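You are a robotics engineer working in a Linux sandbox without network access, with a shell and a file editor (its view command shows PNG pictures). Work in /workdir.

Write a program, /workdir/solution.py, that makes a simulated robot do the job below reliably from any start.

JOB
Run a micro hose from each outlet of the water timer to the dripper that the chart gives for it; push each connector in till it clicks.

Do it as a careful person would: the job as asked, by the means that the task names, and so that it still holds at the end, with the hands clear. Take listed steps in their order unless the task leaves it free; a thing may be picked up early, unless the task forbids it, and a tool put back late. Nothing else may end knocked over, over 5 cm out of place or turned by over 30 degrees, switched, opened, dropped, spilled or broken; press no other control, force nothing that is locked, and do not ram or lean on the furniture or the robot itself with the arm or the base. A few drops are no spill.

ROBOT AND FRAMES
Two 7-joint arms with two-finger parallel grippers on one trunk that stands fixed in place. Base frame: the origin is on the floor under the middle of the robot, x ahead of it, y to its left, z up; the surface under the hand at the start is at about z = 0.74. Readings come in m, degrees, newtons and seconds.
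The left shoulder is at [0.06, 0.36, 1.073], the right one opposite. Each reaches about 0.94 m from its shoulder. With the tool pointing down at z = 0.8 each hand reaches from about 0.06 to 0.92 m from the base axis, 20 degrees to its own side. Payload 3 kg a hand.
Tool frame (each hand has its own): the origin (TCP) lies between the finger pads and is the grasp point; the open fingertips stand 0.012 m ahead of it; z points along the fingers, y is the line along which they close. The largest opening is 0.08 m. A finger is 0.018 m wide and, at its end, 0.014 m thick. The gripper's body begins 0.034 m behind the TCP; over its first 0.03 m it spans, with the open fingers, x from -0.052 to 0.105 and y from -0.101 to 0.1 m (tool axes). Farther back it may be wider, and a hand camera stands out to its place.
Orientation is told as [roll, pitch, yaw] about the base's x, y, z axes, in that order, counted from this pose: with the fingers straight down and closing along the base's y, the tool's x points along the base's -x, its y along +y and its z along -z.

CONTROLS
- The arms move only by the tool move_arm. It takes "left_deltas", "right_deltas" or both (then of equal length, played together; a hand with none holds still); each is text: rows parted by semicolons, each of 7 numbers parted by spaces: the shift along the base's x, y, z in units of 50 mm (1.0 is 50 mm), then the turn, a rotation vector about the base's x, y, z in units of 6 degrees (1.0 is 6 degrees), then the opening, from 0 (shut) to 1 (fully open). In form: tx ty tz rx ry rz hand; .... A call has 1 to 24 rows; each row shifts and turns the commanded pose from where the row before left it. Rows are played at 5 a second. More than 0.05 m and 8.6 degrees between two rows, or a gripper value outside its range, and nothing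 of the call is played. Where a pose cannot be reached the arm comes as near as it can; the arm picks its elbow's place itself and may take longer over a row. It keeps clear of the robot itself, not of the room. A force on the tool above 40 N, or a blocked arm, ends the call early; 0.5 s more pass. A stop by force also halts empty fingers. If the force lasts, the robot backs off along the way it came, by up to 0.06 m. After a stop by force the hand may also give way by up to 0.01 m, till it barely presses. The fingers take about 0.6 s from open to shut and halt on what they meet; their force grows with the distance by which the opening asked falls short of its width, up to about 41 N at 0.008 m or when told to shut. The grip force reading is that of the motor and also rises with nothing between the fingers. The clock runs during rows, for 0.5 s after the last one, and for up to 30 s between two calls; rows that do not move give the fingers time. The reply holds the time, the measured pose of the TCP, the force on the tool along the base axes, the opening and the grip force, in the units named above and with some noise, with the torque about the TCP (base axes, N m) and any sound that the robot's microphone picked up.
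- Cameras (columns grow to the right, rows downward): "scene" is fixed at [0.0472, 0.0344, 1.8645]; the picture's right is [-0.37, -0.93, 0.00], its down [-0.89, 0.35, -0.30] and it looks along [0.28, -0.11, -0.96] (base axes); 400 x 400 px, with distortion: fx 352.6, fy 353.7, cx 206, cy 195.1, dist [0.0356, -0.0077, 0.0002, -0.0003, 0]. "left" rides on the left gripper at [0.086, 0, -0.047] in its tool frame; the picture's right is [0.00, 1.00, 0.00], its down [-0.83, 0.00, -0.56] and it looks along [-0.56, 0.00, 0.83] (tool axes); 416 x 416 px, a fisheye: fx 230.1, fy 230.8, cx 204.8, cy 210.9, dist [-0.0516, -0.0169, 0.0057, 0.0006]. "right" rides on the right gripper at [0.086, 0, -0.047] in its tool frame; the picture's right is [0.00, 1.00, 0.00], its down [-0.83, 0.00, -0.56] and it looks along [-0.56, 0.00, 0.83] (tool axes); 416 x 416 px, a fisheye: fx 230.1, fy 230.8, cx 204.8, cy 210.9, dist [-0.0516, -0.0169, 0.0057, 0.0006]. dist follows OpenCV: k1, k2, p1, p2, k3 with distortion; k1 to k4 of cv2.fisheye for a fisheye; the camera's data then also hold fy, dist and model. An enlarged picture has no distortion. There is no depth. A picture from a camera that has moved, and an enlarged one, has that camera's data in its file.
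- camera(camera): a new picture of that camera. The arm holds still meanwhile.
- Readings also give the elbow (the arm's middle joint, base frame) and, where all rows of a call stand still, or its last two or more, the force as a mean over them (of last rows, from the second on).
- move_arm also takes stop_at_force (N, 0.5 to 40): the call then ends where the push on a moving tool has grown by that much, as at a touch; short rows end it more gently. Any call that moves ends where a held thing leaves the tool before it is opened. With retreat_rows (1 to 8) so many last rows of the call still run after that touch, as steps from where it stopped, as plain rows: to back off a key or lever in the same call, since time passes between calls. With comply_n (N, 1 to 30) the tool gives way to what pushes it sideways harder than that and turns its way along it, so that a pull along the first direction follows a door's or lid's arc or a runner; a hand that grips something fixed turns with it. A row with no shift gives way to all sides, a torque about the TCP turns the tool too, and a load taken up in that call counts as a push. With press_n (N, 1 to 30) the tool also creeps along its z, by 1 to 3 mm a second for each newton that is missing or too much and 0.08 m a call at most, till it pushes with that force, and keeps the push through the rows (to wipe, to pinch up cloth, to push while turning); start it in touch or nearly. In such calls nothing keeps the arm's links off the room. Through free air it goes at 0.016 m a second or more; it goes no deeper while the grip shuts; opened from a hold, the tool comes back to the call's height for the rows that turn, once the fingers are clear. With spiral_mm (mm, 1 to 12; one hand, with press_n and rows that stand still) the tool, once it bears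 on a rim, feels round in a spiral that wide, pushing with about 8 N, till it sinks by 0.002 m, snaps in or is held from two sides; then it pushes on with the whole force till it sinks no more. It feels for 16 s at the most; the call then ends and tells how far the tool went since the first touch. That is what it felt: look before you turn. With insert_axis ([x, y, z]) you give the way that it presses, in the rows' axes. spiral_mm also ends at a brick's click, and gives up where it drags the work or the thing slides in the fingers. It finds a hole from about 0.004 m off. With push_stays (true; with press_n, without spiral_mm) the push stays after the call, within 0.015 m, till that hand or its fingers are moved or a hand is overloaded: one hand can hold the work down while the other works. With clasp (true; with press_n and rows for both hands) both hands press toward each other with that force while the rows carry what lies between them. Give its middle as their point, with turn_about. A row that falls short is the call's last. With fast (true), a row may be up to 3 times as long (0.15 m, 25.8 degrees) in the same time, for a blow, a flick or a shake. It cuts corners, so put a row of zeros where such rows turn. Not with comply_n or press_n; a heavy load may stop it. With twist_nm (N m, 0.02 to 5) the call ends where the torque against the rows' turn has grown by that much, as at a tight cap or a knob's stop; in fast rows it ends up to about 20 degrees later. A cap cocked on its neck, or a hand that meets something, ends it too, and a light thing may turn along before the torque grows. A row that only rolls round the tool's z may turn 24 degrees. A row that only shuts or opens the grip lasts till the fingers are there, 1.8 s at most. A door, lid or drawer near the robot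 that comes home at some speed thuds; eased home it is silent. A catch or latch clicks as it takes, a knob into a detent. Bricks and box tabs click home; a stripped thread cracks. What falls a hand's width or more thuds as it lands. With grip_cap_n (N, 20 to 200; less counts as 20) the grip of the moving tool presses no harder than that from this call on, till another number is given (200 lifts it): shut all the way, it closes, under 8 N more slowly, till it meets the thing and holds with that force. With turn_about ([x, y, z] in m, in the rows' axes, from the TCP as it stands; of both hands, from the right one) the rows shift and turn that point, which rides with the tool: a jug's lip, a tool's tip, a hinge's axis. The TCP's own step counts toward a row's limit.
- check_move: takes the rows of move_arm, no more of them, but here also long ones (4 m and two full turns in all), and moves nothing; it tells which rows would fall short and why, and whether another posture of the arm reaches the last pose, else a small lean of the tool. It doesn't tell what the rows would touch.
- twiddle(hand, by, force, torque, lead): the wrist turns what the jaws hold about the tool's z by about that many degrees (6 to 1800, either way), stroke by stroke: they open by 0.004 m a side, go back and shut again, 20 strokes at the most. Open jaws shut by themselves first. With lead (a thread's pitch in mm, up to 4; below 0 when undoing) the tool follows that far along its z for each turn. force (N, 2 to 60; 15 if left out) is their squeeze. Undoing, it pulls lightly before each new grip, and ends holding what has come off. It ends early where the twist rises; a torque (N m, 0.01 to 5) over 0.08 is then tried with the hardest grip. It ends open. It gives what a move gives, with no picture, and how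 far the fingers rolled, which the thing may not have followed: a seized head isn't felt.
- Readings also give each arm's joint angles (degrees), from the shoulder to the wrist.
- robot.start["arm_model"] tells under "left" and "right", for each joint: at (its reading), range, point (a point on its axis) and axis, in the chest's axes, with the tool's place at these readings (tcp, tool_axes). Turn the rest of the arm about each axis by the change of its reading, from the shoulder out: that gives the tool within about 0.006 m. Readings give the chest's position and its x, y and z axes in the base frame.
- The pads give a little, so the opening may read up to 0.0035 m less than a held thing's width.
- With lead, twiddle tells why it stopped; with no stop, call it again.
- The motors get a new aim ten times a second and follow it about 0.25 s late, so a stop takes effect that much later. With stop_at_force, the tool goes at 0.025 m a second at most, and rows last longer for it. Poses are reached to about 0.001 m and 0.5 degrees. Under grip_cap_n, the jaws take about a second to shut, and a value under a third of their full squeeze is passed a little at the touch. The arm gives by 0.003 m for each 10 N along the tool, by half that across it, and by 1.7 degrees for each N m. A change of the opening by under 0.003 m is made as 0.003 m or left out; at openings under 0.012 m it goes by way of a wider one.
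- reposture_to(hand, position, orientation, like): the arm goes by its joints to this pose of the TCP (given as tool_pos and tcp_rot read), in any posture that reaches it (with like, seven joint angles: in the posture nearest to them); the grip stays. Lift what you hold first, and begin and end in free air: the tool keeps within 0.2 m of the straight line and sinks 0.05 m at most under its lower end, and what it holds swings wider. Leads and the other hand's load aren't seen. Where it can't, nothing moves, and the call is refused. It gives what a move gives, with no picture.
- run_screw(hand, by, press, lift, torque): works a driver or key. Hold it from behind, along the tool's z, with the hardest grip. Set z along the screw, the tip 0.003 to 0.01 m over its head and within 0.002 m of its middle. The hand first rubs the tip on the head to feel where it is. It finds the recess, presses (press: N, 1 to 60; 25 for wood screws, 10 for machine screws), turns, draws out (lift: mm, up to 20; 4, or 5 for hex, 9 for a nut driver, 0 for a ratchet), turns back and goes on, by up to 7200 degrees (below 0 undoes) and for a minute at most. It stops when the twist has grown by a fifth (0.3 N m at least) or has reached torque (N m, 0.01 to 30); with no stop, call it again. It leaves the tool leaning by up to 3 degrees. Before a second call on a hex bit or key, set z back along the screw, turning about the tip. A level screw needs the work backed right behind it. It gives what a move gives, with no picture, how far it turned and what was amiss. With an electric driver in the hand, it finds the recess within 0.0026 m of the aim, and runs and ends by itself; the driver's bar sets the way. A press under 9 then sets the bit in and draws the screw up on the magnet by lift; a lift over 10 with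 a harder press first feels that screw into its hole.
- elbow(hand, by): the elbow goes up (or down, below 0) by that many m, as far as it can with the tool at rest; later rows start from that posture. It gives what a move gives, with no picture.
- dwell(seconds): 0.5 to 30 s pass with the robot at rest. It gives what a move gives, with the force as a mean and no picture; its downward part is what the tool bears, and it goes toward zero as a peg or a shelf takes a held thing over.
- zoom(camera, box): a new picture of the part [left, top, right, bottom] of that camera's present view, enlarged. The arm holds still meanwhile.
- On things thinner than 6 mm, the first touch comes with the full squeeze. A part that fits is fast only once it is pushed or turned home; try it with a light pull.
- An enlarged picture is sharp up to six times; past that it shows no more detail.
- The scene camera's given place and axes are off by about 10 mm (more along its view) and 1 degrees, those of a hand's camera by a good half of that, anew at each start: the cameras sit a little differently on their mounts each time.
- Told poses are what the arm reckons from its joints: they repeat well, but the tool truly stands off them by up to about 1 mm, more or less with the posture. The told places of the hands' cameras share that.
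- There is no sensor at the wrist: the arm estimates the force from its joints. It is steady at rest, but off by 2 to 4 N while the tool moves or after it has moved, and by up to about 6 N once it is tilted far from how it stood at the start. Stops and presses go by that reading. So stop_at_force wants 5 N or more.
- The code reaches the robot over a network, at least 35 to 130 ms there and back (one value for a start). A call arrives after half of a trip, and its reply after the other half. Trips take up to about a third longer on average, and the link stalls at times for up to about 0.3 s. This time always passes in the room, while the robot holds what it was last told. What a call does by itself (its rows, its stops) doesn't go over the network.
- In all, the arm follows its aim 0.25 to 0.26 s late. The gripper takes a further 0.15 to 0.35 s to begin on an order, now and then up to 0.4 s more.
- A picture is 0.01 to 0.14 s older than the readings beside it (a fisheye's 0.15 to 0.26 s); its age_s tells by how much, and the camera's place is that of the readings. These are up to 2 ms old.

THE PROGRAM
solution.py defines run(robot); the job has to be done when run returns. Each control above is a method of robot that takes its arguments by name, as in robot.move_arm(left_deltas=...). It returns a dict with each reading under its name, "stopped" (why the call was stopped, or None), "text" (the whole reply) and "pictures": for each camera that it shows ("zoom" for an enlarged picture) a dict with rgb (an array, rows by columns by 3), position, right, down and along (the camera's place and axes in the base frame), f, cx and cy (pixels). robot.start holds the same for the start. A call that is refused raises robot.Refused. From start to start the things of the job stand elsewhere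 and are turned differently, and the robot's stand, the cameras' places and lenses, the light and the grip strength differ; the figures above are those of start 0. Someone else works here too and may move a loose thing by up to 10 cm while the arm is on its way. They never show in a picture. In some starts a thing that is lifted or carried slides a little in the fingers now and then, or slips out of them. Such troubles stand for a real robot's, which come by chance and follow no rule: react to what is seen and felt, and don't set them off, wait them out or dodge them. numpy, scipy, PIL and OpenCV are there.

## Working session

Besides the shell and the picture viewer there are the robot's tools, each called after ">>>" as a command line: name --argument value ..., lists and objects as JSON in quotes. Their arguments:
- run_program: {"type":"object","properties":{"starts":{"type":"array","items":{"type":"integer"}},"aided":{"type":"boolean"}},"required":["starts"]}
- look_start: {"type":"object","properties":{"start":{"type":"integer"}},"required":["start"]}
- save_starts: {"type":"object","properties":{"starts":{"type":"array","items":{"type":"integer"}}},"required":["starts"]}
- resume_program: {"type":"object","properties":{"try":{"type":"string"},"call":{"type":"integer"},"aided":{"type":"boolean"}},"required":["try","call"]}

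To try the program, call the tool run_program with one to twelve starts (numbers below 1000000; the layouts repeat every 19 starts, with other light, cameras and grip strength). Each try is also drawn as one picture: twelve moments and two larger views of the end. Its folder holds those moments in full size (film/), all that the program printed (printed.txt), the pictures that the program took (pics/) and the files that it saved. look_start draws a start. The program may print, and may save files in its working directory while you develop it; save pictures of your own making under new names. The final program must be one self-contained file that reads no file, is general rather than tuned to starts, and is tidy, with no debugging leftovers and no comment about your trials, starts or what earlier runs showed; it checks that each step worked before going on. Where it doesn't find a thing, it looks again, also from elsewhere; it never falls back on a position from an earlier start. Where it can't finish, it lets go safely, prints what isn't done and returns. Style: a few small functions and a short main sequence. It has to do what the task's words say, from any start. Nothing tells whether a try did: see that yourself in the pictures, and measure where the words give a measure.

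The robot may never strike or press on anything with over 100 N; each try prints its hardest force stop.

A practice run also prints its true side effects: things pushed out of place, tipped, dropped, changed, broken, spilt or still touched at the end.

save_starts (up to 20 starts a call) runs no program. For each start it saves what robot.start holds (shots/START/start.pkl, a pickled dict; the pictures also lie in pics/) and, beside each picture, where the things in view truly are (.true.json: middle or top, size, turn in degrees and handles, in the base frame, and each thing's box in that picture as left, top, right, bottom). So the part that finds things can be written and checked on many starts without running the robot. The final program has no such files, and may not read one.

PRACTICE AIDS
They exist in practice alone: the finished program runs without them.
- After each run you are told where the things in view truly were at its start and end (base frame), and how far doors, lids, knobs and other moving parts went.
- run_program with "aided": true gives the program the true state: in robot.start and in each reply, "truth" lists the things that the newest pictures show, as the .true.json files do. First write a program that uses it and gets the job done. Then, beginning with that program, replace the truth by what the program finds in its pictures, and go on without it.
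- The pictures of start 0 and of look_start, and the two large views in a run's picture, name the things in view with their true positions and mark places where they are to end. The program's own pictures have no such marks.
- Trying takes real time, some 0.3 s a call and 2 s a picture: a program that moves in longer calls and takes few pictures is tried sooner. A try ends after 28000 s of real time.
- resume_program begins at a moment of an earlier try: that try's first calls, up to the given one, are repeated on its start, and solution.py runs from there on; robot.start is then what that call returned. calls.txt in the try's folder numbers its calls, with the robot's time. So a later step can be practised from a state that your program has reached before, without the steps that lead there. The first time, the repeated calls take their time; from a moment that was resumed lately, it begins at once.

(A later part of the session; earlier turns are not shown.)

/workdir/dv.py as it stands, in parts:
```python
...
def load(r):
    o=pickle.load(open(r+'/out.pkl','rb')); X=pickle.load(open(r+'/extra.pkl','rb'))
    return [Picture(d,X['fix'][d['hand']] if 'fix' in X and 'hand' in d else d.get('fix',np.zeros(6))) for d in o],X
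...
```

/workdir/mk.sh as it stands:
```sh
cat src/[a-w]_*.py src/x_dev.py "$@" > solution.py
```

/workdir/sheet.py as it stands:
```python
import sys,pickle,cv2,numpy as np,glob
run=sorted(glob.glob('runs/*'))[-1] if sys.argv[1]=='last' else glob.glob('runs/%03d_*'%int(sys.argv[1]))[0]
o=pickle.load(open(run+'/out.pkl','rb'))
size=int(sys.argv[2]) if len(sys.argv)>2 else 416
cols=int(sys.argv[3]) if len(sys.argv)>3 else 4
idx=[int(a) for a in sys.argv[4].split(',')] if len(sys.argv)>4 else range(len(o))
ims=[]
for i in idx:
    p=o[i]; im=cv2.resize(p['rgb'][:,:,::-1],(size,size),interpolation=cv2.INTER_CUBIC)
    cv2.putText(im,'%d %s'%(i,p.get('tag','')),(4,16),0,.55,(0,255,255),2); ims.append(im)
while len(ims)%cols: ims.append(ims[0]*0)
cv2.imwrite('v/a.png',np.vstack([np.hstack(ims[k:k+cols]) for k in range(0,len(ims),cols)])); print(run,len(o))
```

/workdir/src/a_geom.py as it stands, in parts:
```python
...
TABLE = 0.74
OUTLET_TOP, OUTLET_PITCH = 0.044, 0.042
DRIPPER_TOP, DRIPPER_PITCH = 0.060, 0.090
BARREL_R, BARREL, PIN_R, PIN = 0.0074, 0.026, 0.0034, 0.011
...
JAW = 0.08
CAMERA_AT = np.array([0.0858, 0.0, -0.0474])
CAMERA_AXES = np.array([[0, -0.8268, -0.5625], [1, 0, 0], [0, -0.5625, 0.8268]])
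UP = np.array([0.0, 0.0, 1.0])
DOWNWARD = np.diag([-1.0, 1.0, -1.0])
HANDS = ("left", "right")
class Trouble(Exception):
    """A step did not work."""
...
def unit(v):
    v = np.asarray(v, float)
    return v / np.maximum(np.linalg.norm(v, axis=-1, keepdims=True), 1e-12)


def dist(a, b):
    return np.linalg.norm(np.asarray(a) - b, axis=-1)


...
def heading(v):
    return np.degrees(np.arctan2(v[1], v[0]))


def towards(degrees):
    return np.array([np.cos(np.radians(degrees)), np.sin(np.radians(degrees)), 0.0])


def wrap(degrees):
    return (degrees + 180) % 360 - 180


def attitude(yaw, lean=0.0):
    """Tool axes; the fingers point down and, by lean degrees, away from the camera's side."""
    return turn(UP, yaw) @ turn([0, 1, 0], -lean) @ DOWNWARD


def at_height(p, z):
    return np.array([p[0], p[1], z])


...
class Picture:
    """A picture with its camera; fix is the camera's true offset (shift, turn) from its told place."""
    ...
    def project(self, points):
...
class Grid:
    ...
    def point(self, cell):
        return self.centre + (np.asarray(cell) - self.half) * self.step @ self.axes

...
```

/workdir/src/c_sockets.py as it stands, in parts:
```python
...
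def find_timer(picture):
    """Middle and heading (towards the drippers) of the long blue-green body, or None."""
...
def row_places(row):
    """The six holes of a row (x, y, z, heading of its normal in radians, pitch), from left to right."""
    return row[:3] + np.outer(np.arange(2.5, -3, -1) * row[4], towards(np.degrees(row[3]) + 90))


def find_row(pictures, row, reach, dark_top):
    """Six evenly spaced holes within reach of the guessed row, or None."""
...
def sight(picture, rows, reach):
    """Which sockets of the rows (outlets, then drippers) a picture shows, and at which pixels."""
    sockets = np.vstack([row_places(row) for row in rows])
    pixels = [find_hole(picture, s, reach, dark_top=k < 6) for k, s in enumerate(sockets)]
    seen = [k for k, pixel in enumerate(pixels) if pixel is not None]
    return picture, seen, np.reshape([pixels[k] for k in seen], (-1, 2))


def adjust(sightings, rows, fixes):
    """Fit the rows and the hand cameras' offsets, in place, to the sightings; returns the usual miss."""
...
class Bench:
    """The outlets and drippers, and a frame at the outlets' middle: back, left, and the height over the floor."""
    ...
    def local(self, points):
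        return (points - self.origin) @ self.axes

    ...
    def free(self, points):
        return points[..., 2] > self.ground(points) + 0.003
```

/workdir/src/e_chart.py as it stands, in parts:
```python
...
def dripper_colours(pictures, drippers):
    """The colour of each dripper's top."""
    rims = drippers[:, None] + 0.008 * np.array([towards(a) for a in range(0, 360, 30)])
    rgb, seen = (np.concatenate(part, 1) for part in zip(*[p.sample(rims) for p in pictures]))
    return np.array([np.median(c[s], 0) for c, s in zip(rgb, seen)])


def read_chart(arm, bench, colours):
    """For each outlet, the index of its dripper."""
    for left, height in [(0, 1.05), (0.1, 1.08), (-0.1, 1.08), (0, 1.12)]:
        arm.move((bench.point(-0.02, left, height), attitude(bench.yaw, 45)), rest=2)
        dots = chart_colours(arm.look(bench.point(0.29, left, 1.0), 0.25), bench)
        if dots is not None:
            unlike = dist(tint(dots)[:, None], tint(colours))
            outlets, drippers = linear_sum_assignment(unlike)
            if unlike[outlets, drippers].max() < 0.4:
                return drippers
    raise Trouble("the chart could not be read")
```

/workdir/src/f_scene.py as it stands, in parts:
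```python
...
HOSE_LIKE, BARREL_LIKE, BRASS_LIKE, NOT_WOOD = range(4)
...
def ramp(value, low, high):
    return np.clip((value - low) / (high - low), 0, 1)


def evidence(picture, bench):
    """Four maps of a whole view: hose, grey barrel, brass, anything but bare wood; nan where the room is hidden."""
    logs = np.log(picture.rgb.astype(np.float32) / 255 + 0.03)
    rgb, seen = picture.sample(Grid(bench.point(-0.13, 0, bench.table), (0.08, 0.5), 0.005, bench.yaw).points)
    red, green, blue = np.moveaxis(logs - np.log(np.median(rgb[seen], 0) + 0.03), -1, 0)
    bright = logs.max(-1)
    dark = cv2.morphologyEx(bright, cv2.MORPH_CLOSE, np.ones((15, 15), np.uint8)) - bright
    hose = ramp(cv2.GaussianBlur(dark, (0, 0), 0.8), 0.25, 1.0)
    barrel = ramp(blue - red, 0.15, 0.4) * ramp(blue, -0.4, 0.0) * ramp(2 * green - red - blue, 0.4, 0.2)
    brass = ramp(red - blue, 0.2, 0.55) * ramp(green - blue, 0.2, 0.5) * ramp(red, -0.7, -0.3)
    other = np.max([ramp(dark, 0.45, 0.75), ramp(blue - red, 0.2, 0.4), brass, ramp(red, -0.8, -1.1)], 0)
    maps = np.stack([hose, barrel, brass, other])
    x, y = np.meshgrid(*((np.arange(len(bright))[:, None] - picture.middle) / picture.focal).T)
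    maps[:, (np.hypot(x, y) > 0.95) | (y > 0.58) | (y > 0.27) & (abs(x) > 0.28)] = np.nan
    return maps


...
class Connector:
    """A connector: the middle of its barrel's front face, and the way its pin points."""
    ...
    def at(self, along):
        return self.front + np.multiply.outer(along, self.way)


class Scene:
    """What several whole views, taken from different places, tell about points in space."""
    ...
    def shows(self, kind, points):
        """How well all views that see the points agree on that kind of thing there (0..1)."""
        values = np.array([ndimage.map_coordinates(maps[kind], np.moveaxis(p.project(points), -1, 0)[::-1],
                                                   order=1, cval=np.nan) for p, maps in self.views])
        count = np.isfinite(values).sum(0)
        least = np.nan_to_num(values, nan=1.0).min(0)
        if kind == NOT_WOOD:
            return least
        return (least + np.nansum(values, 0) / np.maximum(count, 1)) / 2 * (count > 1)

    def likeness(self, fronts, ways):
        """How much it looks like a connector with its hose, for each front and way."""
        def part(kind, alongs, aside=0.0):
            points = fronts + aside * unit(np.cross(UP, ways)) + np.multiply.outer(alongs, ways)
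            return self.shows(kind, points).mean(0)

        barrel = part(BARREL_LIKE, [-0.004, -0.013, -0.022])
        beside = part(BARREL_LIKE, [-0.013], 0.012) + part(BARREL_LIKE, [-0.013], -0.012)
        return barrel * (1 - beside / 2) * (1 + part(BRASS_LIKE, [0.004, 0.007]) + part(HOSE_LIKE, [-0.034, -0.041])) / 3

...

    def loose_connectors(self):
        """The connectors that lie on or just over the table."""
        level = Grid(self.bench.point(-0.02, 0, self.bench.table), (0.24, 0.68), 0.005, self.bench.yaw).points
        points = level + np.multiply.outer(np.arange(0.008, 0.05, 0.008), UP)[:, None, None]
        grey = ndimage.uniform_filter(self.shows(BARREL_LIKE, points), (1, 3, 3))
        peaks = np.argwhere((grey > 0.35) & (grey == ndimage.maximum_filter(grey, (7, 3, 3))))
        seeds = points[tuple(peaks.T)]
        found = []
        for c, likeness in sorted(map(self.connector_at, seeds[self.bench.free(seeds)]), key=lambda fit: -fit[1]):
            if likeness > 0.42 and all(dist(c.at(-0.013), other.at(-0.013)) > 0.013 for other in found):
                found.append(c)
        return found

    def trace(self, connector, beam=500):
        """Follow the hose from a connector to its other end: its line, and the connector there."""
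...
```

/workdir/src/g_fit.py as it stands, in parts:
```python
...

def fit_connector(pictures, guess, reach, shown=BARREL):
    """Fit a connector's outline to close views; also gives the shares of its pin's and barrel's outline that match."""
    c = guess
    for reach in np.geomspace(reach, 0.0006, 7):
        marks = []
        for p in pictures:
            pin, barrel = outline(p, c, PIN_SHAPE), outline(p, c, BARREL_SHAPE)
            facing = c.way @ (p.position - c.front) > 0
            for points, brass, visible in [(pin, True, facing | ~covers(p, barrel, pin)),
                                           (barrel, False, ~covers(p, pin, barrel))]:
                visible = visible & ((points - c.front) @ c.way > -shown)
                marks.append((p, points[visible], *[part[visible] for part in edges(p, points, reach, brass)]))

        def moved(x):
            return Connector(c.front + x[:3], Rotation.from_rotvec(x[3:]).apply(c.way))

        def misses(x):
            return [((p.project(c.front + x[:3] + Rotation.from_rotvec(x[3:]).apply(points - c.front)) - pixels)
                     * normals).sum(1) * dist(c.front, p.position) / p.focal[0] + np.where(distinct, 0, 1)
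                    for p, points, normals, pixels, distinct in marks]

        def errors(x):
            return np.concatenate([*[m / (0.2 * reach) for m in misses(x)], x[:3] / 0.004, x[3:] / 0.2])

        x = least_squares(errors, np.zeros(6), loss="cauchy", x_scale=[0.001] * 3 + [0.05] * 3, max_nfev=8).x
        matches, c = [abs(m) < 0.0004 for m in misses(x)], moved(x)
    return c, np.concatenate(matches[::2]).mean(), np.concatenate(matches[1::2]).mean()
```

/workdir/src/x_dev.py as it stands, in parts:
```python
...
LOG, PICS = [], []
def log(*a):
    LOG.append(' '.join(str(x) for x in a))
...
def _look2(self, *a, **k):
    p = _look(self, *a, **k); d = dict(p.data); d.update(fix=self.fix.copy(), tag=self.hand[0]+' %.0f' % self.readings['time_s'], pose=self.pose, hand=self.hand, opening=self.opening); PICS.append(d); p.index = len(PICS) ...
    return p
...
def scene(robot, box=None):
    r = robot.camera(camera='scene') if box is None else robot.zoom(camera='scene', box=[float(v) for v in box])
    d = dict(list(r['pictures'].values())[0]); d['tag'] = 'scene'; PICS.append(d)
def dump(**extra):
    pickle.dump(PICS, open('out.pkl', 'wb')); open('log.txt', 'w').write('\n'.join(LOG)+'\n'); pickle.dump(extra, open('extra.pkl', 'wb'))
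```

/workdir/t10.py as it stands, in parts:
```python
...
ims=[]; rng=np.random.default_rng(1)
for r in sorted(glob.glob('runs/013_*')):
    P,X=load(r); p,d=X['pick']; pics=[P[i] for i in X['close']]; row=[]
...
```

View /workdir/v/a.png

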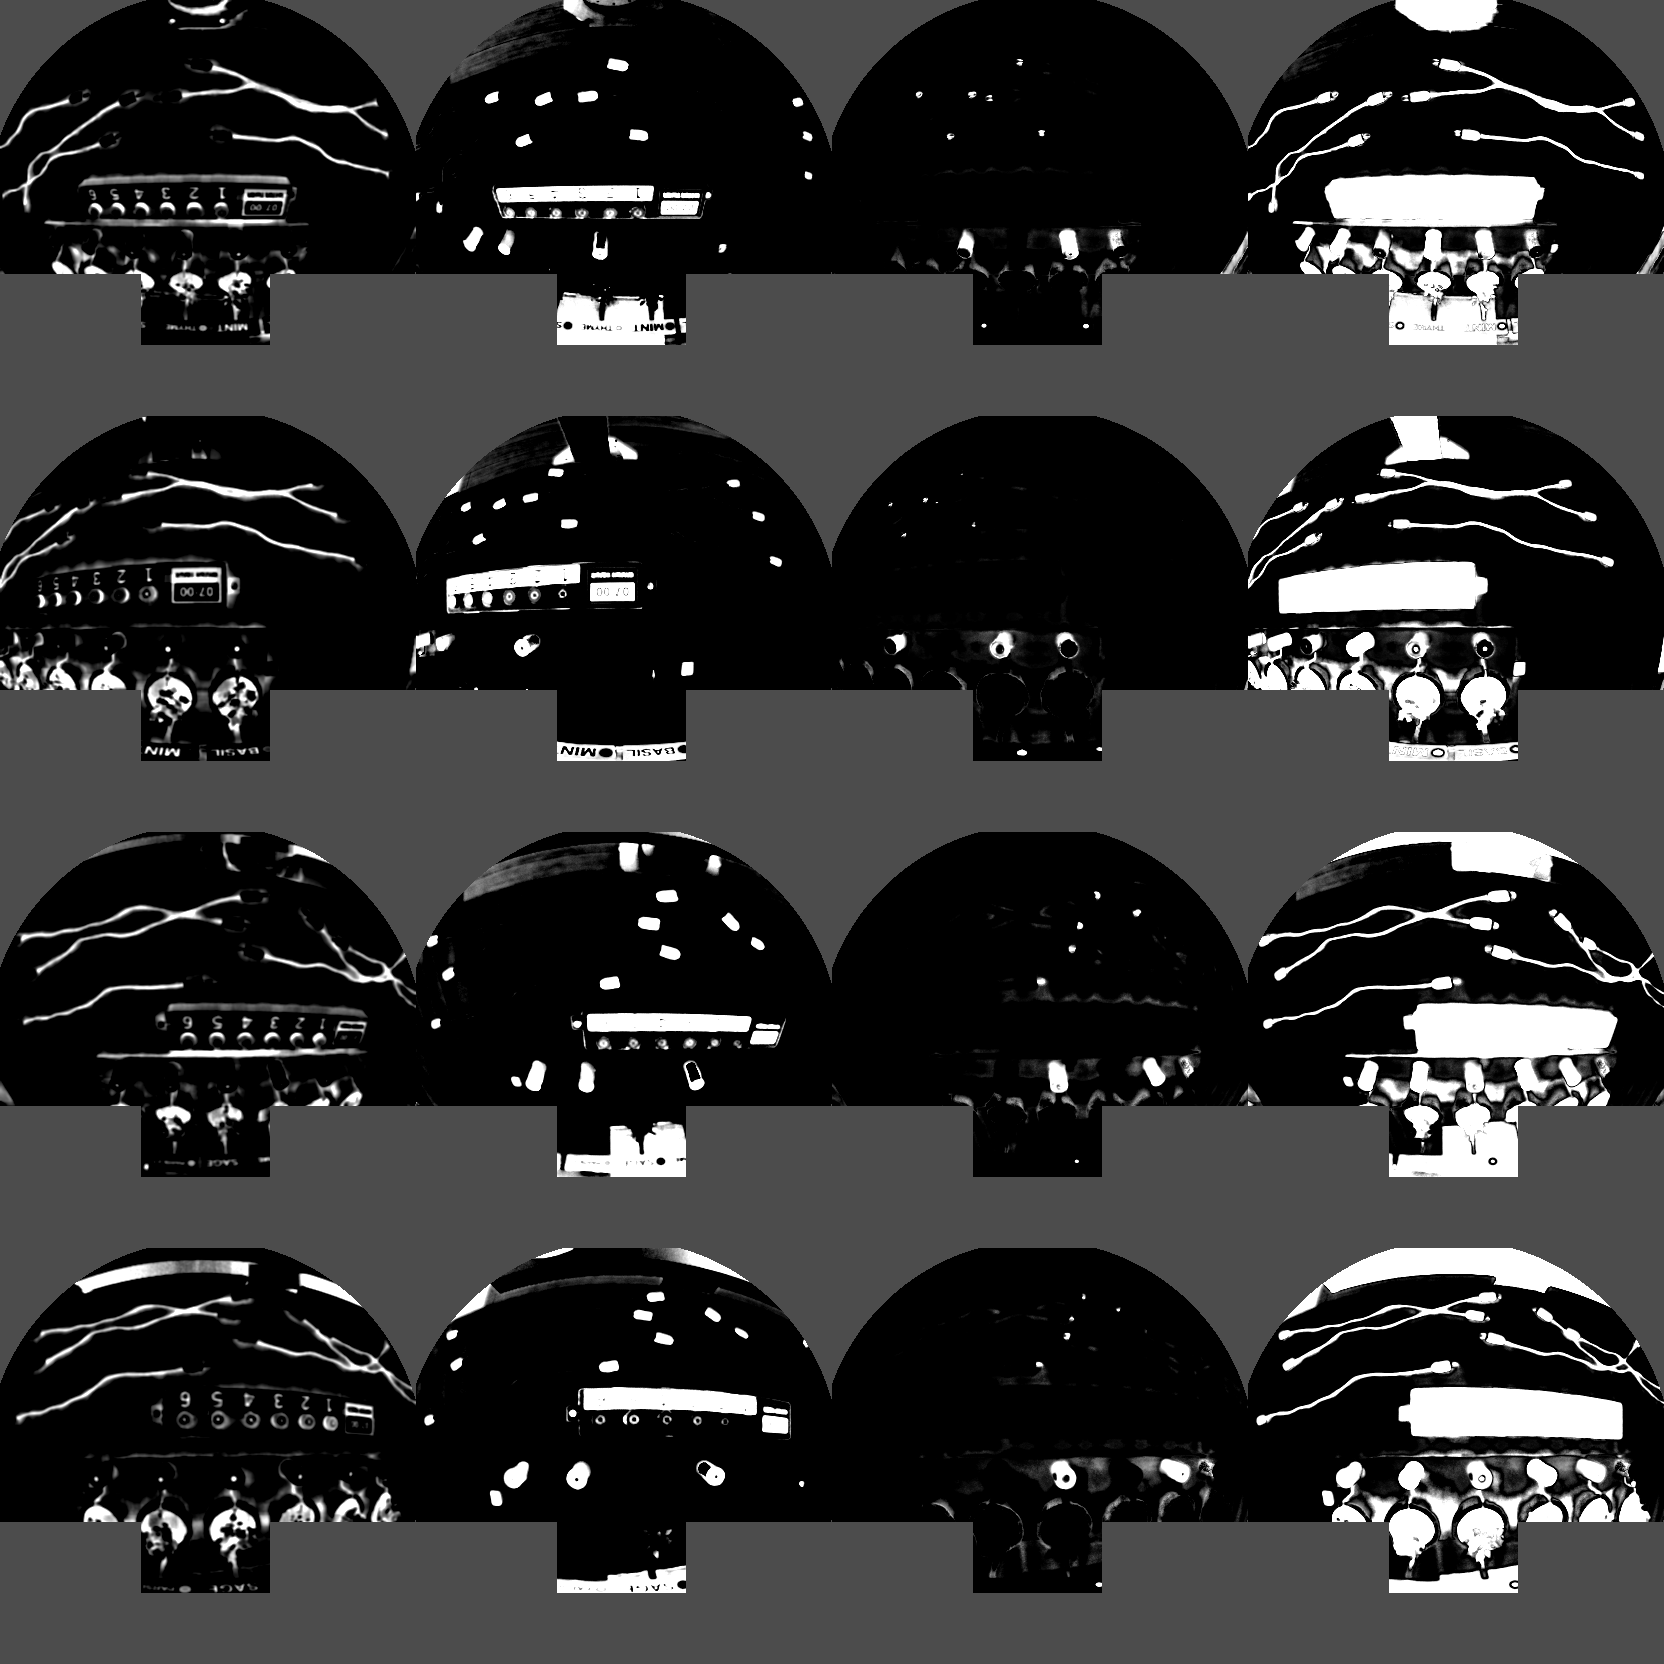

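```bash
cd /workdir && cat > src/b_arm.py <<'E'


# ---------------------------------------------------------------- arms
class Arm:
    """One arm with its gripper and camera. A pose is (position, yaw, lean); all arms share the latest readings."""

    def __init__(self, robot, hand, readings):
        self.robot, self.hand, self.readings = robot, hand, readings
        self.side = 1 if hand == "left" else -1
        self.fix = np.zeros(6)
        self.lens = robot.camera(camera=hand)["pictures"][hand]
        self.opening, self.pose = JAW, (None, 0.0, 0.0)
        self.take_stock()

    def read(self, name):
        return np.array(self.readings[f"{self.hand}_{name}"])

    @property
    def frame(self):
        turned = Rotation.from_euler("xyz", self.read("tcp_rot"), degrees=True).as_matrix()
        return self.read("tool_pos"), turned @ DOWNWARD

    def take_stock(self):
        """Go on from where the tool really is."""
        position, self.axes = self.frame
        yaw = self.pose[1] + wrap(heading(self.axes[:, 1]) - 90 - self.pose[1])
        self.pose = position, yaw, np.degrees(np.arctan2(-self.axes[2, 0], -self.axes[2, 2]))

    def within_turn(self, yaw):
        """The same heading, counted as this wrist can get there."""
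        return wrap(yaw + 55 * self.side) - 55 * self.side

    def call(self, control, **arguments):
        reply = getattr(self.robot, control)(**arguments)
        self.readings.update(reply)
        return reply

    def rows(self, poses, step, degrees):
        """The rows that lead from the present pose through the poses."""
        rows, before, axes = [], np.hstack(self.pose), self.axes
        for pose in map(np.hstack, poses):
            n = int(max(1, np.ceil(dist(pose[:3], before[:3]) / step), np.ceil(dist(pose[3:], before[3:]) / degrees)))
            for between in np.linspace(before, pose, n + 1)[1:]:
                spin = Rotation.from_matrix(attitude(*between[3:]) @ axes.T).as_rotvec(degrees=True)
                rows.append([*(pose - before)[:3] / n / 0.05, *spin / 6, self.opening / JAW])
                axes = attitude(*between[3:])
            before = pose
        return [" ".join(f"{v:.5f}" for v in row) for row in rows]

    def can(self, *poses):
        reply = self.robot.check_move(**{self.hand + "_deltas": ";".join(self.rows(poses, 1.0, 60))})
        return "would fall short" not in reply["text"]

    def move(self, *poses, opening=None, step=0.035, rest=1, **options):
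        """Go through the poses; returns whether the last one was reached."""
        self.opening = self.opening if opening is None else opening
        poses = poses or (self.pose,)
        rows = self.rows(poses + poses[-1:] * rest, step, 7)
        for i in range(0, len(rows), 24):
            reply = self.call("move_arm", **{self.hand + "_deltas": ";".join(rows[i:i + 24])}, **options)
            if reply["stopped"]:
                break
        self.pose, self.axes = poses[-1], attitude(*poses[-1][1:])
        position, axes = self.frame
        reached = not reply["stopped"] and dist(position, self.pose[0]) < 0.004 and np.trace(axes.T @ self.axes) > 2.997
        if not reached:
            self.take_stock()
        return reached

    def must(self, *poses, **options):
        if not self.move(*poses, **options):
            raise Trouble(f"the {self.hand} hand did not get where it should")

    def grip(self, opening):
        self.move(opening=opening, rest=0)

    def place_camera(self, position, yaw, lean):
        return self.move((position - attitude(yaw, lean) @ CAMERA_AT, yaw, lean), rest=2)

    def aim_at(self, point, distance, yaw, lean):
        """Bring the camera to look at the point from that distance."""
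        return self.place_camera(point - distance * attitude(yaw, lean) @ CAMERA_AXES @ unit([0, -0.2, 1]), yaw, lean)

    def rise(self, z=1.05):
        position, yaw, lean = self.pose
        if position[2] < z - 0.01:
            self.move((at_height(position, z), yaw, lean), rest=0)

    def park(self):
        """Get the empty hand out of the way, with the arm in its usual posture."""
        home = np.array([0.42, self.side * 0.5, 1.08])
        self.rise()
        if dist(self.pose[0], home) > 0.02:
            self.move((home, 0, 0), opening=JAW)

    def look(self, points=None, margin=0.0, in_tool=False):
        """A picture of the whole view, or an enlarged one of the points and a margin round them.

        With in_tool, the points and the picture's camera are in the tool's frame.
        """
        if points is None:
            return Picture(self.robot.camera(camera=self.hand)["pictures"][self.hand], self.fix)
        position, axes = (np.zeros(3), np.eye(3)) if in_tool else self.frame
        mount = dict(zip(("right", "down", "along"), (axes @ CAMERA_AXES).T), position=position + axes @ CAMERA_AT)
        camera, points = Picture({**self.lens, **mount}, self.fix), np.atleast_2d(points)
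        uv = camera.project(points)
        pad = camera.focal[0] * np.arctan(margin / dist(points, camera.position))[:, None]
        low, high = (uv - pad).min(0), (uv + pad).max(0)
        size = len(camera.rgb)
        half = np.clip((high - low).max() / 2, size / 12, size / 3)
        middle = np.clip((low + high) / 2, half, size - half)
        box = [float(v) for v in (*(middle - half), *(middle + half))]
        data = self.robot.zoom(camera=self.hand, box=box)["pictures"]["zoom"]
        return Picture({**data, **mount} if in_tool else data, self.fix)
E
cat > src/d_survey.py <<'E'


def find_outlets(arm):
    """A first guess of the row of outlets, and the pictures that show it."""
    for place in [(0.5, -0.08, 1.08), (0.62, -0.15, 1.12), (0.42, 0.0, 1.1), (0.5, -0.3, 1.12)]:
        arm.move((np.array(place), 0, 0), rest=2)
        timer = find_timer(arm.look())
        if timer is None:
            continue
        middle, yaw = timer
        middle = at_height(middle + 0.014 * towards(yaw) - 0.044 * towards(yaw + 90), TABLE + OUTLET_TOP)
        arm.aim_at(middle, 0.28, yaw, -5)
        pictures = [arm.look(middle + left * towards(yaw + 90), 0.085) for left in (0.07, -0.07)]
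        row = find_row(pictures, np.array([*middle, np.radians(yaw), OUTLET_PITCH]), 0.05, dark_top=True)
        if row is not None:
            return row, pictures
    raise Trouble("the timer's outlets are not in view")


def calibrate(arm, outlets, sightings, fixes):
    """Look at the outlets from several sides, so that their places and the camera's offset come out together."""
    for swing, lean, distance in [(0, -5, 0.27), (50, 0, 0.25), (0, 25, 0.2), (-50, 0, 0.22), (0, 0, 0.12), (0, 20, 0.12)]:
        yaw = np.degrees(outlets[3])
        middle = outlets[:3] + 0.1 * distance * towards(yaw)
        arm.aim_at(middle, distance, yaw + swing * arm.side, lean)
        sightings.append(sight(arm.look(middle, 0.5 * distance), [outlets], 0.017))
        adjust(sightings, [outlets], fixes)


def view_drippers(arm, row, lean):
    """Pictures of the drippers in the middle and on the arm's side."""
    pictures = []
    for pair in row_places(row).reshape(3, 2, 3).mean(1)[::-arm.side][1:]:
        arm.aim_at(pair, 0.3, np.degrees(row[3]), lean)
        pictures.append(arm.look(pair, 0.115))
    return pictures


def survey(arms):
    """Measure the bench and the hand cameras; also gives the drippers' colours."""
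    fixes, views = [arm.fix for arm in arms], []
    arms[0].park()
    outlets, pictures = find_outlets(arms[1])
    sightings = [sight(p, [outlets], 0.008) for p in pictures]
    adjust(sightings, [outlets], fixes)
    for lean in (0, -12):
        for arm in arms[::-1]:
            calibrate(arm, outlets, sightings, fixes)
            behind = at_height(outlets[:3] + 0.075 * towards(np.degrees(outlets[3])), TABLE + DRIPPER_TOP)
            guess = np.array([*behind, outlets[3], DRIPPER_PITCH])
            views += view_drippers(arm, guess, lean)
            arm.park()
        rows = [outlets, find_row(views, guess, 0.05, dark_top=False)]
        if rows[1] is None:
            continue
        for reach in (0.008, 0.004):
            sightings = [sight(p, rows, reach) for p in {*views, *[s[0] for s in sightings]}]
            miss = adjust(sightings, rows, fixes)
        log('survey', miss * 1000, sum(len(s[1]) for s in sightings), *rows, *fixes)
        if miss < 0.001 and len({k for s in sightings for k in s[1]}) >= 11:
            bench = Bench(*map(row_places, rows))
            return bench, dripper_colours(views, bench.drippers)
    raise Trouble("the sockets could not be measured")
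E
python - <<'E'
s=open('src/e_chart.py').read()
s=s.replace("arm.move((bench.point(-0.02, left, height), attitude(bench.yaw, 45)), rest=2)","arm.move((bench.point(-0.02, left, height), bench.yaw, 45), rest=2)")
open('src/e_chart.py','w').write(s)
s=open('src/f_scene.py').read()
s=s.replace('''        if kind == NOT_WOOD:
            return least
''','''        if kind == NOT_WOOD:
            return least
        if kind == BRASS_LIKE:
            return np.nan_to_num(values).max(0)
''')
s=s.replace("brass = ramp(red - blue, 0.2, 0.55) * ramp(green - blue, 0.2, 0.5) * ramp(red, -0.7, -0.3)","brass = ramp(green - blue, 0.15, 0.4) * ramp(red, -0.7, -0.3)")
s=s.replace("return barrel * (1 - beside / 2) * (1 + part(BRASS_LIKE, [0.004, 0.007]) + part(HOSE_LIKE, [-0.034, -0.041])) / 3","return barrel * (1 - beside / 2) * (part(BRASS_LIKE, [0.004, 0.007]) + part(HOSE_LIKE, [-0.033, -0.04])) / 2")
s=s.replace("likeness > 0.42","likeness > 0.55")
s=s.replace("def loose_connectors(self):","def loose_connectors(self):")
open('src/f_scene.py','w').write(s)
s=open('src/g_fit.py').read()
s=s.replace("def fit_connector(pictures, guess, reach, shown=BARREL):","def fit_connector(pictures, guess, reach, shown=BARREL, swing=0.2):").replace("x[3:] / 0.2]","x[3:] / swing]")
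open('src/g_fit.py','w').write(s)
s=open('src/x_dev.py').read()
s=s.replace("pose=self.pose,","pose=self.frame,")
s+='''
ROBOT=[]
def peek(tag, b=None):
    r=ROBOT[0]; d=dict(r.zoom(camera='scene', box=BOX)['pictures']['zoom']); d['tag']='S '+tag; PICS.append(d); log('peek',len(PICS)-1,tag)
BOX=[60.,60.,340.,340.]
'''
open('src/x_dev.py','w').write(s)
E
cat > src/h_hands.py <<'E'


# ---------------------------------------------------------------- handling
def box_points(xs, ys, zs):
    return np.array(list(product(*[np.linspace(a, b, int((b - a) / 0.012) + 2) for a, b in (xs, ys, zs)])))


HAND_POINTS = np.vstack([box_points((-0.021, 0.021), (-0.103, 0.103), (-0.1, -0.034)),
                         box_points((-0.051, -0.029), (-0.016, 0.016), (-0.08, -0.045)),
                         box_points((0.02, 0.106), (-0.018, 0.018), (-0.083, -0.047)),
                         box_points((-0.07, 0.07), (-0.07, 0.07), (-0.26, -0.14))])
FINGER_POINTS = box_points((-0.009, 0.009), (-0.03, 0.03), (-0.034, 0.0))
GRIP_OPEN = 0.028
GRIPPED = Connector(np.array([0.0074, 0.0, 0.0194]), unit([1, 0, 1]))


def fits(bench, pose):
    """Whether the hand, in that pose, stays off the fixed things."""
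    position, yaw, lean = pose
    return bench.free(position + np.vstack([HAND_POINTS, FINGER_POINTS]) @ attitude(yaw, lean).T).all()


def grip_pose(arm, bench, connector):
    """The pose that takes a connector by the back of its barrel, slanting from its hose's side."""
    place = connector.at(-0.019)
    z = max(place[2], bench.table + BARREL_R) + 0.0085
    return at_height(place, z), arm.within_turn(heading(-connector.way)), -45


def raised(pose, by):
    return pose[0] + by * UP, pose[1], pose[2]


def refit(pictures, guess, reach):
    connector, pin, barrel = fit_connector(pictures, guess, reach)
    log('refit', [p.index for p in pictures], connector, '%.2f %.2f' % (pin, barrel), 'moved', (connector.front - guess.front) * 1000)
    if pin + barrel < 0.8:
        raise Trouble("the connector is not where it was seen")
    return connector


def take(arm, bench, connector):
    """Grip a connector on the table and lift it a little."""
    position, yaw, lean = grip_pose(arm, bench, connector)
    aside = towards(yaw + 90) * np.sign(towards(yaw + 90) @ towards(bench.yaw + 180))
    arm.rise()
    arm.move((at_height(position, 1.02), yaw, -25), (position + 0.17 * UP + 0.07 * aside, yaw, -30), opening=GRIP_OPEN)
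    pictures = [arm.look(connector.at(-0.008), 0.04)]
    arm.must((position + 0.07 * UP, yaw, lean))
    pictures.append(arm.look(connector.at(-0.008), 0.035))
    connector = refit(pictures, connector, 0.009)
    pose = grip_pose(arm, bench, connector)
    arm.must(raised(pose, 0.03), rest=0)
    arm.must(pose, step=0.008)
    connector = refit([arm.look(connector.at(-0.004), 0.028)], connector, 0.008)
    shift = (connector.at(-0.019) - pose[0]) @ towards(pose[1])
    if abs(shift) > 0.0015:
        arm.must((pose[0] + shift * towards(pose[1]), *pose[1:]), step=0.008)
    arm.grip(0)
    arm.must(raised(arm.pose, 0.05), step=0.015)


def measure_held(arm, guess=GRIPPED, swing=0.2):
    """The connector in the tool's frame, or None if the hand holds none."""
    picture = arm.look(guess.at(0.002), 0.017, in_tool=True)
    held, pin, barrel = fit_connector([picture], guess, 0.005, shown=0.008, swing=swing)
    log('held', picture.index, held.at(PIN) * 1000, '%.1f' % np.degrees(np.arctan2(held.way[0], held.way[2])), '%.2f %.2f' % (pin, barrel), arm.read('grip_width'))
    if pin < 0.6 or not 0.011 < arm.read("grip_width") < 0.0165:
        return None
    return held


def plug_pose(held, socket, yaw):
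    """The pose that sets the held connector's pin upright on the socket."""
    lean = min(np.degrees(np.arctan2(held.way[0], held.way[2])), 48)
    return socket - attitude(yaw, lean) @ (held.at(PIN) * [1, 0, 1]), yaw, lean


def push_in(arm, held, socket, yaw):
    """Press the held connector into the socket; returns whether it clicked."""
    pose = plug_pose(held, socket, yaw)
    arm.must(raised(pose, 0.035))
    measure_held(arm, held, 0.03)
    arm.look([socket, socket + 0.04 * UP], 0.02)
    peek('hover')
    arm.must(raised(pose, 0.003), step=0.01)
    reply = arm.call("move_arm", **{arm.hand + "_deltas": ";".join(["0 0 0 0 0 0 0"] * 3)},
                     press_n=28, spiral_mm=4, insert_axis=[0, 0, -1])
    arm.take_stock()
    log('sunk', (pose[0] - arm.pose[0]) * 1000, reply.get('heard'))
    arm.look(socket + 0.005 * UP, 0.02)
    return "snap" in str(reply.get("heard"))


def let_go(arm):
    """Open the fingers a little and draw them back along themselves."""
    arm.grip(0.024)
    position, yaw, lean = arm.pose
    back = -attitude(yaw, lean)[:, 2]
    arm.move((position + 0.04 * back, yaw, lean), step=0.012, rest=0)
    peek('back')
    arm.move((position + 0.16 * back, yaw, lean), step=0.025, rest=0)
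    peek('back2')
    arm.rise()


def look_over(arm, bench, lefts=(0.05, 0.32)):
    """The scene on the arm's side."""
    pictures = []
    arm.rise()
    arm.opening = JAW
    for back, left, z, lean in [(-0.2, lefts[0], 1.1, 0), (-0.2, lefts[1], 1.1, 0), (-0.01, lefts[1], 1.12, -20), (-0.01, lefts[0], 1.12, -20)]:
        arm.place_camera(bench.point(back, arm.side * left, z), bench.yaw, lean)
        pictures.append(arm.look())
    log('scene', [p.index for p in pictures])
    return Scene(pictures, bench)
E
cat > e5.py <<'E'
def clutter(scene, c):
    side=unit(np.cross(UP,c.way))
    pts=c.at(np.arange(-0.036,0.004,0.003))[:,None]+np.outer([-0.028,-0.024,-0.02,-0.016,0.016,0.02,0.024,0.028],side)
    pts[...,2]=scene.bench.table+0.004
    return scene.shows(NOT_WOOD,pts).mean()
def under(line, others):
    n=0
    for o in others:
        d=dist(line[:,None,:2],o[None,:,:2]); i,j=np.nonzero(d<0.008)
        if len(i): n+=np.mean(o[j,2]-line[i,2])>0
    return n
def first_end(arm,b,k,ht):
    sc=look_over(arm,b); C=[c for c in sc.loose_connectors() if arm.side*b.local(c.front)[1]>0.2]
    T=[sc.trace(c) for c in C]; best=[]
    for i,(c,(l,e)) in enumerate(zip(C,T)):
        if dist(l[-1][:2],b.drippers[:,:2]).min()<0.06 or l[:,2].max()>b.table+0.05: continue
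        cost=10*clutter(sc,c)+under(l,[t[0] for j,t in enumerate(T) if j!=i])+5*(not fits(b,grip_pose(arm,b,c)))-b.local(c.front)[0]
        log('cand',b.local(c.front),c.way,clutter(sc,c),cost); best.append((cost,i))
    c=C[min(best)[1]]
    take(arm,b,c); held=measure_held(arm)
    p,yaw,lean=arm.pose
    arm.must((at_height(p-0.08*towards(yaw),1.16),yaw,lean),step=0.025); peek('hang')
    s=b.drippers[k]; spot=s+0.26*towards(b.yaw+arm.side*ht)
    y2=-60*arm.side
    arm.must((at_height(spot-0.1*towards(y2),1.16),y2,-45),step=0.025,rest=3); peek('over spot'); 
    o=ARMS[arm.side>0]; o.place_camera(b.point(-0.15,-arm.side*0.2,1.0),arm.side*80,35); o.look()
    arm.must((at_height(spot-0.08*towards(y2),1.05),y2,-45),step=0.02); o.look()
    yaw=b.yaw
    arm.must((at_height(s+0.07*towards(b.yaw+arm.side*ht)-0.03*towards(b.yaw),0.93),yaw,10),step=0.02); o.look()
    o.park()
    ok=push_in(arm,held,s,yaw); print(k,'first',ok)
    let_go(arm)
    if not ok: raise Trouble('no click')
def run(robot):
  X={}; ROBOT.append(robot); global ARMS
  try:
    readings=dict(robot.start); ARMS=arms=[Arm(robot,h,readings) for h in HANDS]; L,R=arms
    b,col=survey(arms); X.update(S=np.vstack([b.outlets,b.drippers]),fix={'left':L.fix,'right':R.fix})
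    chart=read_chart(L,b,col); log('chart',chart)
    for arm,ks in((L,(0,1,2)),(R,(5,4,3))):
        for k,ht in zip(ks,(110,138,160)): first_end(arm,b,k,ht)
        arm.park()
    for arm in arms: look_over(arm,b); arm.park()
  finally: dump(**X)
E
sh mk.sh e5.py
```

```text
(no output)
```

>>> run_program --starts '[12]'

```text
start 12: the program crashed; ended at 96 s after 60 calls; force stops 1, the hardest at 47 N; side effects: dw plug4a is still touched; picture: runs/015_start12/film.png
truly, at the start (base frame, m): micro hose middle [0.403, 0.171, 0.746]; hose connector middle [0.466, 0.347, 0.747], turned 162.0 degrees; hose connector middle [0.343, -0.005, 0.747], turned -17.0 degrees; micro hose middle [0.324, -0.292, 0.744]; hose connector middle [0.325, -0.105, 0.747], turned 179.0 degrees; hose connector middle [0.323, -0.478, 0.747], turned 179.0 degrees; micro hose middle [0.367, 0.11, 0.744]; hose connector middle [0.384, 0.29, 0.747], turned 160.0 degrees; hose connector middle [0.37, -0.074, 0.747], turned 175.0 degrees; micro hose middle [0.366, -0.348, 0.744]; hose connector middle [0.368, -0.161, 0.747], turned 179.0 degrees; hose connector middle [0.365, -0.534, 0.747], turned 179.0 degrees; micro hose middle [0.44, 0.101, 0.745]; hose connector middle [0.427, 0.287, 0.748], turned -86.0 degrees; hose connector middle [0.449, -0.084, 0.747], turned -171.0 degrees; micro hose middle [0.412, -0.294, 0.744]
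truly, at the end (base frame, m): micro hose middle [0.403, 0.171, 0.746]; hose connector middle [0.467, 0.347, 0.747], turned 161.0 degrees; hose connector middle [0.343, -0.005, 0.748], turned -17.0 degrees; micro hose middle [0.324, -0.292, 0.744]; hose connector middle [0.325, -0.105, 0.747], turned 179.0 degrees; hose connector middle [0.323, -0.478, 0.747], turned 179.0 degrees; micro hose middle [0.367, 0.11, 0.744]; hose connector middle [0.384, 0.29, 0.747], turned 160.0 degrees; hose connector middle [0.37, -0.074, 0.747], turned 175.0 degrees; micro hose middle [0.366, -0.348, 0.744]; hose connector middle [0.368, -0.161, 0.747], turned 179.0 degrees; hose connector middle [0.365, -0.534, 0.747], turned 179.0 degrees; micro hose middle [0.44, 0.102, 0.745]; hose connector middle [0.427, 0.287, 0.747], turned -170.0 degrees; hose connector middle [0.449, -0.084, 0.747], turned -177.0 degrees; micro hose middle [0.412, -0.294, 0.744]
Traceback (most recent call last):
  File "solution.py", line 860, in run
    for k,ht in zip(ks,(110,138,160)): first_end(arm,b,k,ht)
                                       ~~~~~~~~~^^^^^^^^^^^^
  File "solution.py", line 839, in first_end
    take(arm,b,c); held=measure_held(arm)
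    ~~~~^^^^^^^^^
  File "solution.py", line 726, in take
    arm.must(pose, step=0.008)
    ~~~~~~~~^^^^^^^^^^^^^^^^^^
  File "solution.py", line 207, in must
    raise Trouble(f"the {self.hand} hand did not get where it should")
<run_path>.Trouble: the left hand did not get where it should
```

```bash
cd /workdir && grep -v '^    ' runs/015_start12/log.txt | cut -c1-300; tail -4 runs/015_start12/log.txt | cut -c1-500; python sheet.py 15 400 4 $(python -c "
import pickle;n=len(pickle.load(open('runs/015_start12/out.pkl','rb')));print(','.join(map(str,[7,8,n-2,n-1])))")
```

```text
survey 0.14090393931118944 118 [ 0.5178 -0.0999  0.7842 -0.0004  0.042 ] [ 0.5897 -0.0999  0.8002 -0.0004  0.0899] [-0.0035 -0.0027  0.0022 -0.0015 -0.0012  0.0008] [-0.0063  0.0011  0.004  -0.0065  0.0149 -0.0012]
chart [2 0 4 1 5 3]
scene [20, 21, 22, 23]
cand [-0.0928  0.3951  0.7481] [-0.1722  0.9833 -0.0586] 0.14051865 1.4979713297778166
cand [-0.0487  0.4564  0.7479] [0.3368 0.9411 0.0312] 0.0 1.0487386554896365
cand [-0.1318  0.398   0.7471] [0.3356 0.9417 0.0245] 0.0 2.131828836636423
refit [24, 25] Connector(front=array([0.4687, 0.3535, 0.7446]), way=array([ 0.333 ,  0.9401, -0.0731])) 0.71 0.81 moved [-0.4828 -2.9665 -3.3346]
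    move l 92.6 [0.463, 0.34, 0.8262] [-0.1, 45.1, -109.6] F [-2.7, 1.3, -0.3] w 0.0279 q [10, 12, 5, 149, -76, 48, -26] 
refit [24, 25] Connector(front=array([0.4687, 0.3535, 0.7446]), way=array([ 0.333 ,  0.9401, -0.0731])) 0.71 0.81 moved [-0.4828 -2.9665 -3.3346]
    move l 93.9 [0.4629, 0.3373, 0.7856] [-0.1, 45.1, -109.6] F [-2.5, 0.1, 2.5] w 0.0279 q [11, 20, 5, 146, -81, 47, -20] 
    move l 95.5 [0.4636, 0.3367, 0.7593] [-0.2, 44.8, -109.8] F [-1.2, 0.8, 2.1] w 0.0279 q [11, 25, 4, 144, -84, 47, -16] ['stops so far: 1, the hardest at 47 N', 'stopped in row 5 (left hand): the force on the tool passed its limit at 47 N (the readings are from after the stop); the commanded pose is now the measured one']
runs/015_start12 26
```

View /workdir/v/a.png

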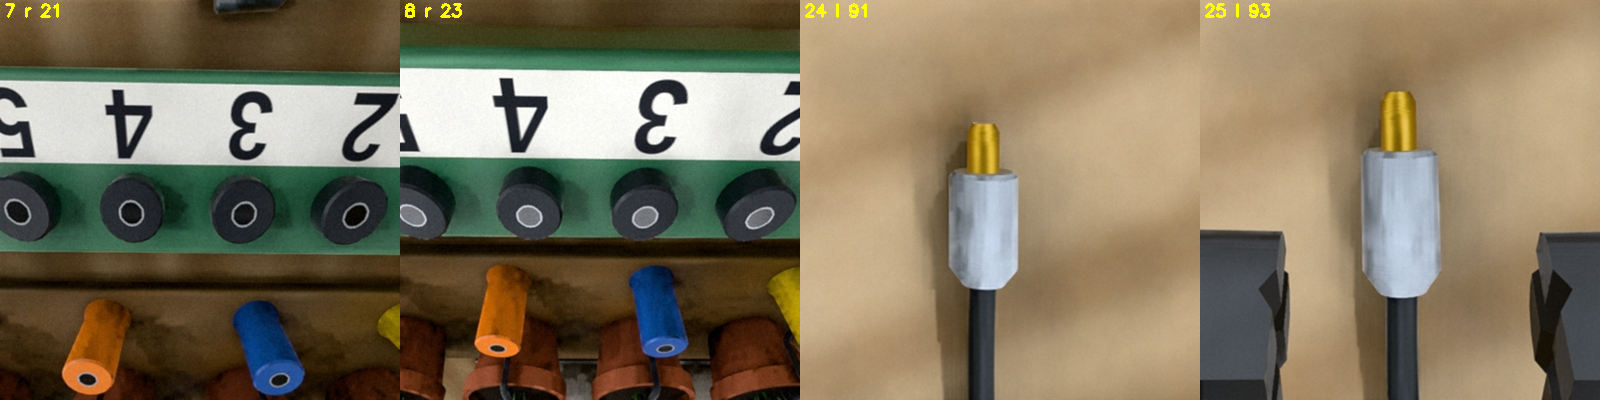

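View /workdir/runs/015_start12/film.png

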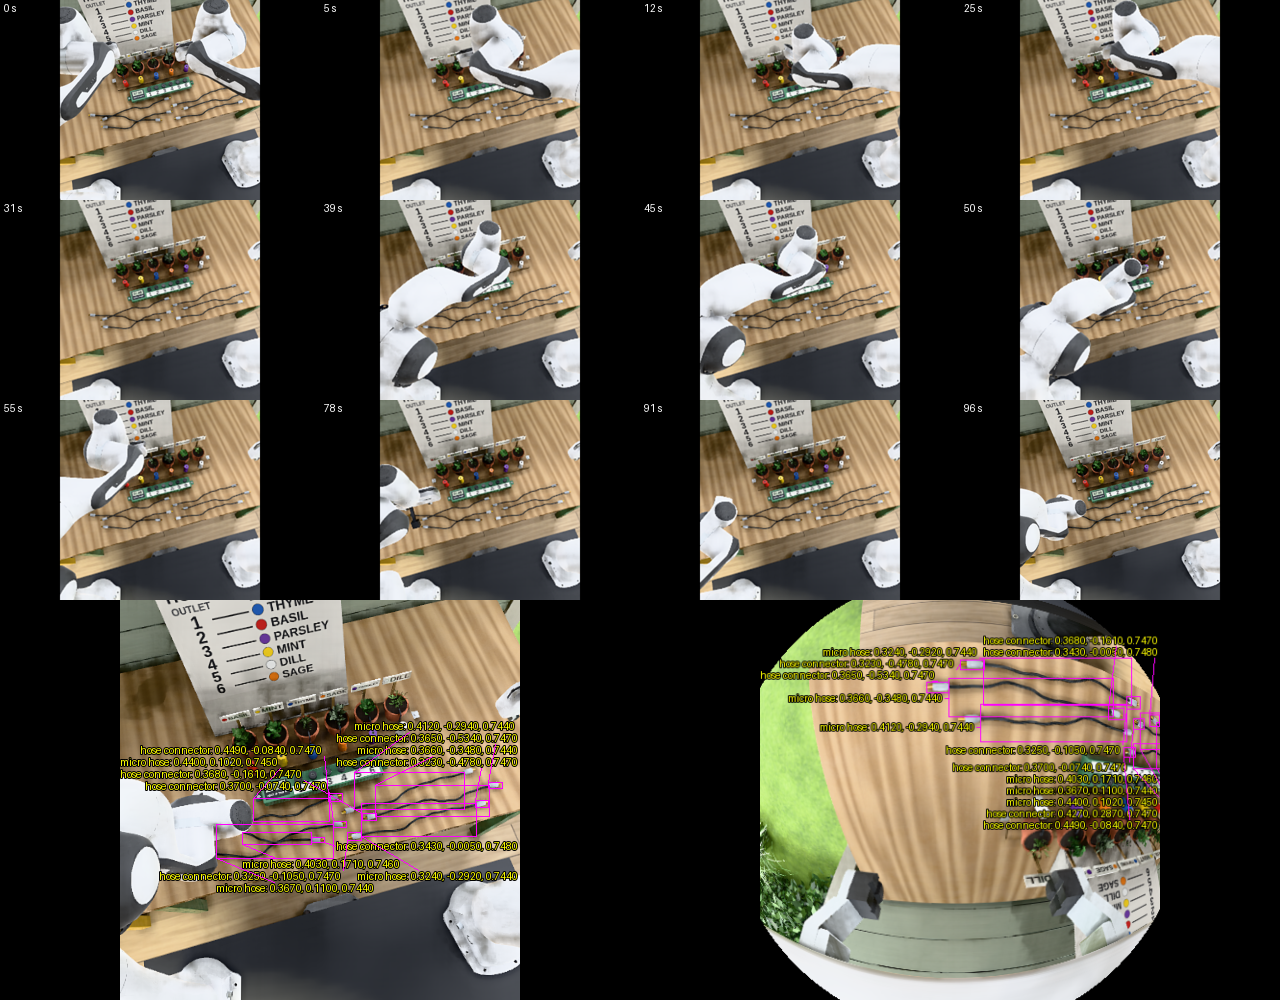

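```bash
cd /workdir && cat > t15.py <<'E'
exec(open('dv.py').read())
rng=np.random.default_rng(0)
for r in sorted(glob.glob('runs/013_*')):
    P,X=load(r); p,d=X['pick']; X2=pickle.load(open(r.replace('013','014')+'/extra.pkl','rb'))
    for i in X['close']:
        q=P[i]; q.fix=X2['fix']['left']; out=[]
        for k in range(3):
            c,a,b=fit_connector([q],Connector(p+d*0.0075+rng.normal(size=3)*0.003,unit(d+rng.normal(size=3)*0.12)),0.009); out.append('%s %.0f %.2f %.2f'%(((c.at(-0.0075)-p)*1000).round(1),np.degrees(c.way[2]),a,b))
        print(r,' | '.join(out))
P,X=load('runs/015_start12')
for i in (24,25):
    c,a,b=fit_connector([P[i]],Connector(np.array([0.469,0.356,0.748]),unit([.33,.94,0])),0.009); print(c,a,b)
E
python t15.py
```

```text
runs/013_start0 [-0.8 -0.9 -0.1] -1 0.93 0.90 | [-0.8 -0.9 -0.1] -1 0.94 0.88 | [-0.8 -1.  -0. ] -0 0.99 0.87
runs/013_start0 [-0.5 -0.5  0.3] -4 1.00 0.96 | [-0.5 -0.5  0.4] -4 1.00 0.97 | [-0.5 -0.5  0.3] -4 1.00 0.98
runs/013_start1 [ 3.3 -5.9 16.1] 12 0.33 0.54 | [ 3.1 -5.4 14.5] 12 0.30 0.54 | [ 1.5 -1.   3. ] 6 0.30 0.53
runs/013_start1 [ 0.7  0.1 -1.2] -2 0.53 0.64 | [ 0.7  0.1 -1.1] -2 0.50 0.65 | [ 0.7  0.1 -0.8] -2 0.51 0.64
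runs/013_start11 [ 0.6 -0.4  0.6] -0 1.00 0.92 | [ 0.6 -0.4  0.7] -1 1.00 0.93 | [ 0.5 -0.4  0.6] -0 1.00 0.90
runs/013_start11 [1.2 0.1 0.5] -6 0.90 0.95 | [1.2 0.1 0.5] -6 0.90 0.95 | [1.2 0.1 1.5] -0 0.88 0.93
runs/013_start12 [-1.   0.7  0.6] 0 1.00 0.98 | [-1.   0.7  0.8] 0 1.00 0.93 | [-1.   0.7  0.8] 0 1.00 0.91
runs/013_start12 [-0.9  1.1 -0.1] -5 0.90 0.99 | [-0.9  1.1 -0.2] -5 0.90 0.96 | [-0.9  1.2  0.3] -1 0.91 0.96
runs/013_start16 [ 0.3 -1.2  0.8] -1 1.00 0.87 | [ 0.3 -1.1  0.7] -1 1.00 0.84 | [ 0.3 -1.1  0.5] -1 1.00 0.84
runs/013_start16 [ 0.8 -1.5  1.2] -2 0.97 0.96 | [ 0.8 -1.5  0.7] -2 0.97 0.96 | [ 0.8 -1.5  0.7] -2 0.97 0.98
runs/013_start8 [ 2.   0.6 -1.2] -1 0.99 1.00 | [ 1.9  1.5 -4.5] -29 1.00 0.94 | [ 2.1  0.3 -0.4] -1 1.00 0.95
runs/013_start8 [ 2.  -0.7  1.1] -2 0.96 1.00 | [ 2.  -0.7  1.1] -2 0.96 1.00 | [ 2.  -0.7  1. ] -2 0.96 1.00
Connector(front=array([0.4683, 0.3532, 0.7456]), way=array([ 0.3351,  0.9405, -0.0559])) 0.9558823529411765 0.9083333333333333
Connector(front=array([0.4688, 0.3538, 0.7465]), way=array([ 0.3298,  0.9406, -0.0811])) 0.9411764705882353 0.9827586206896551
```

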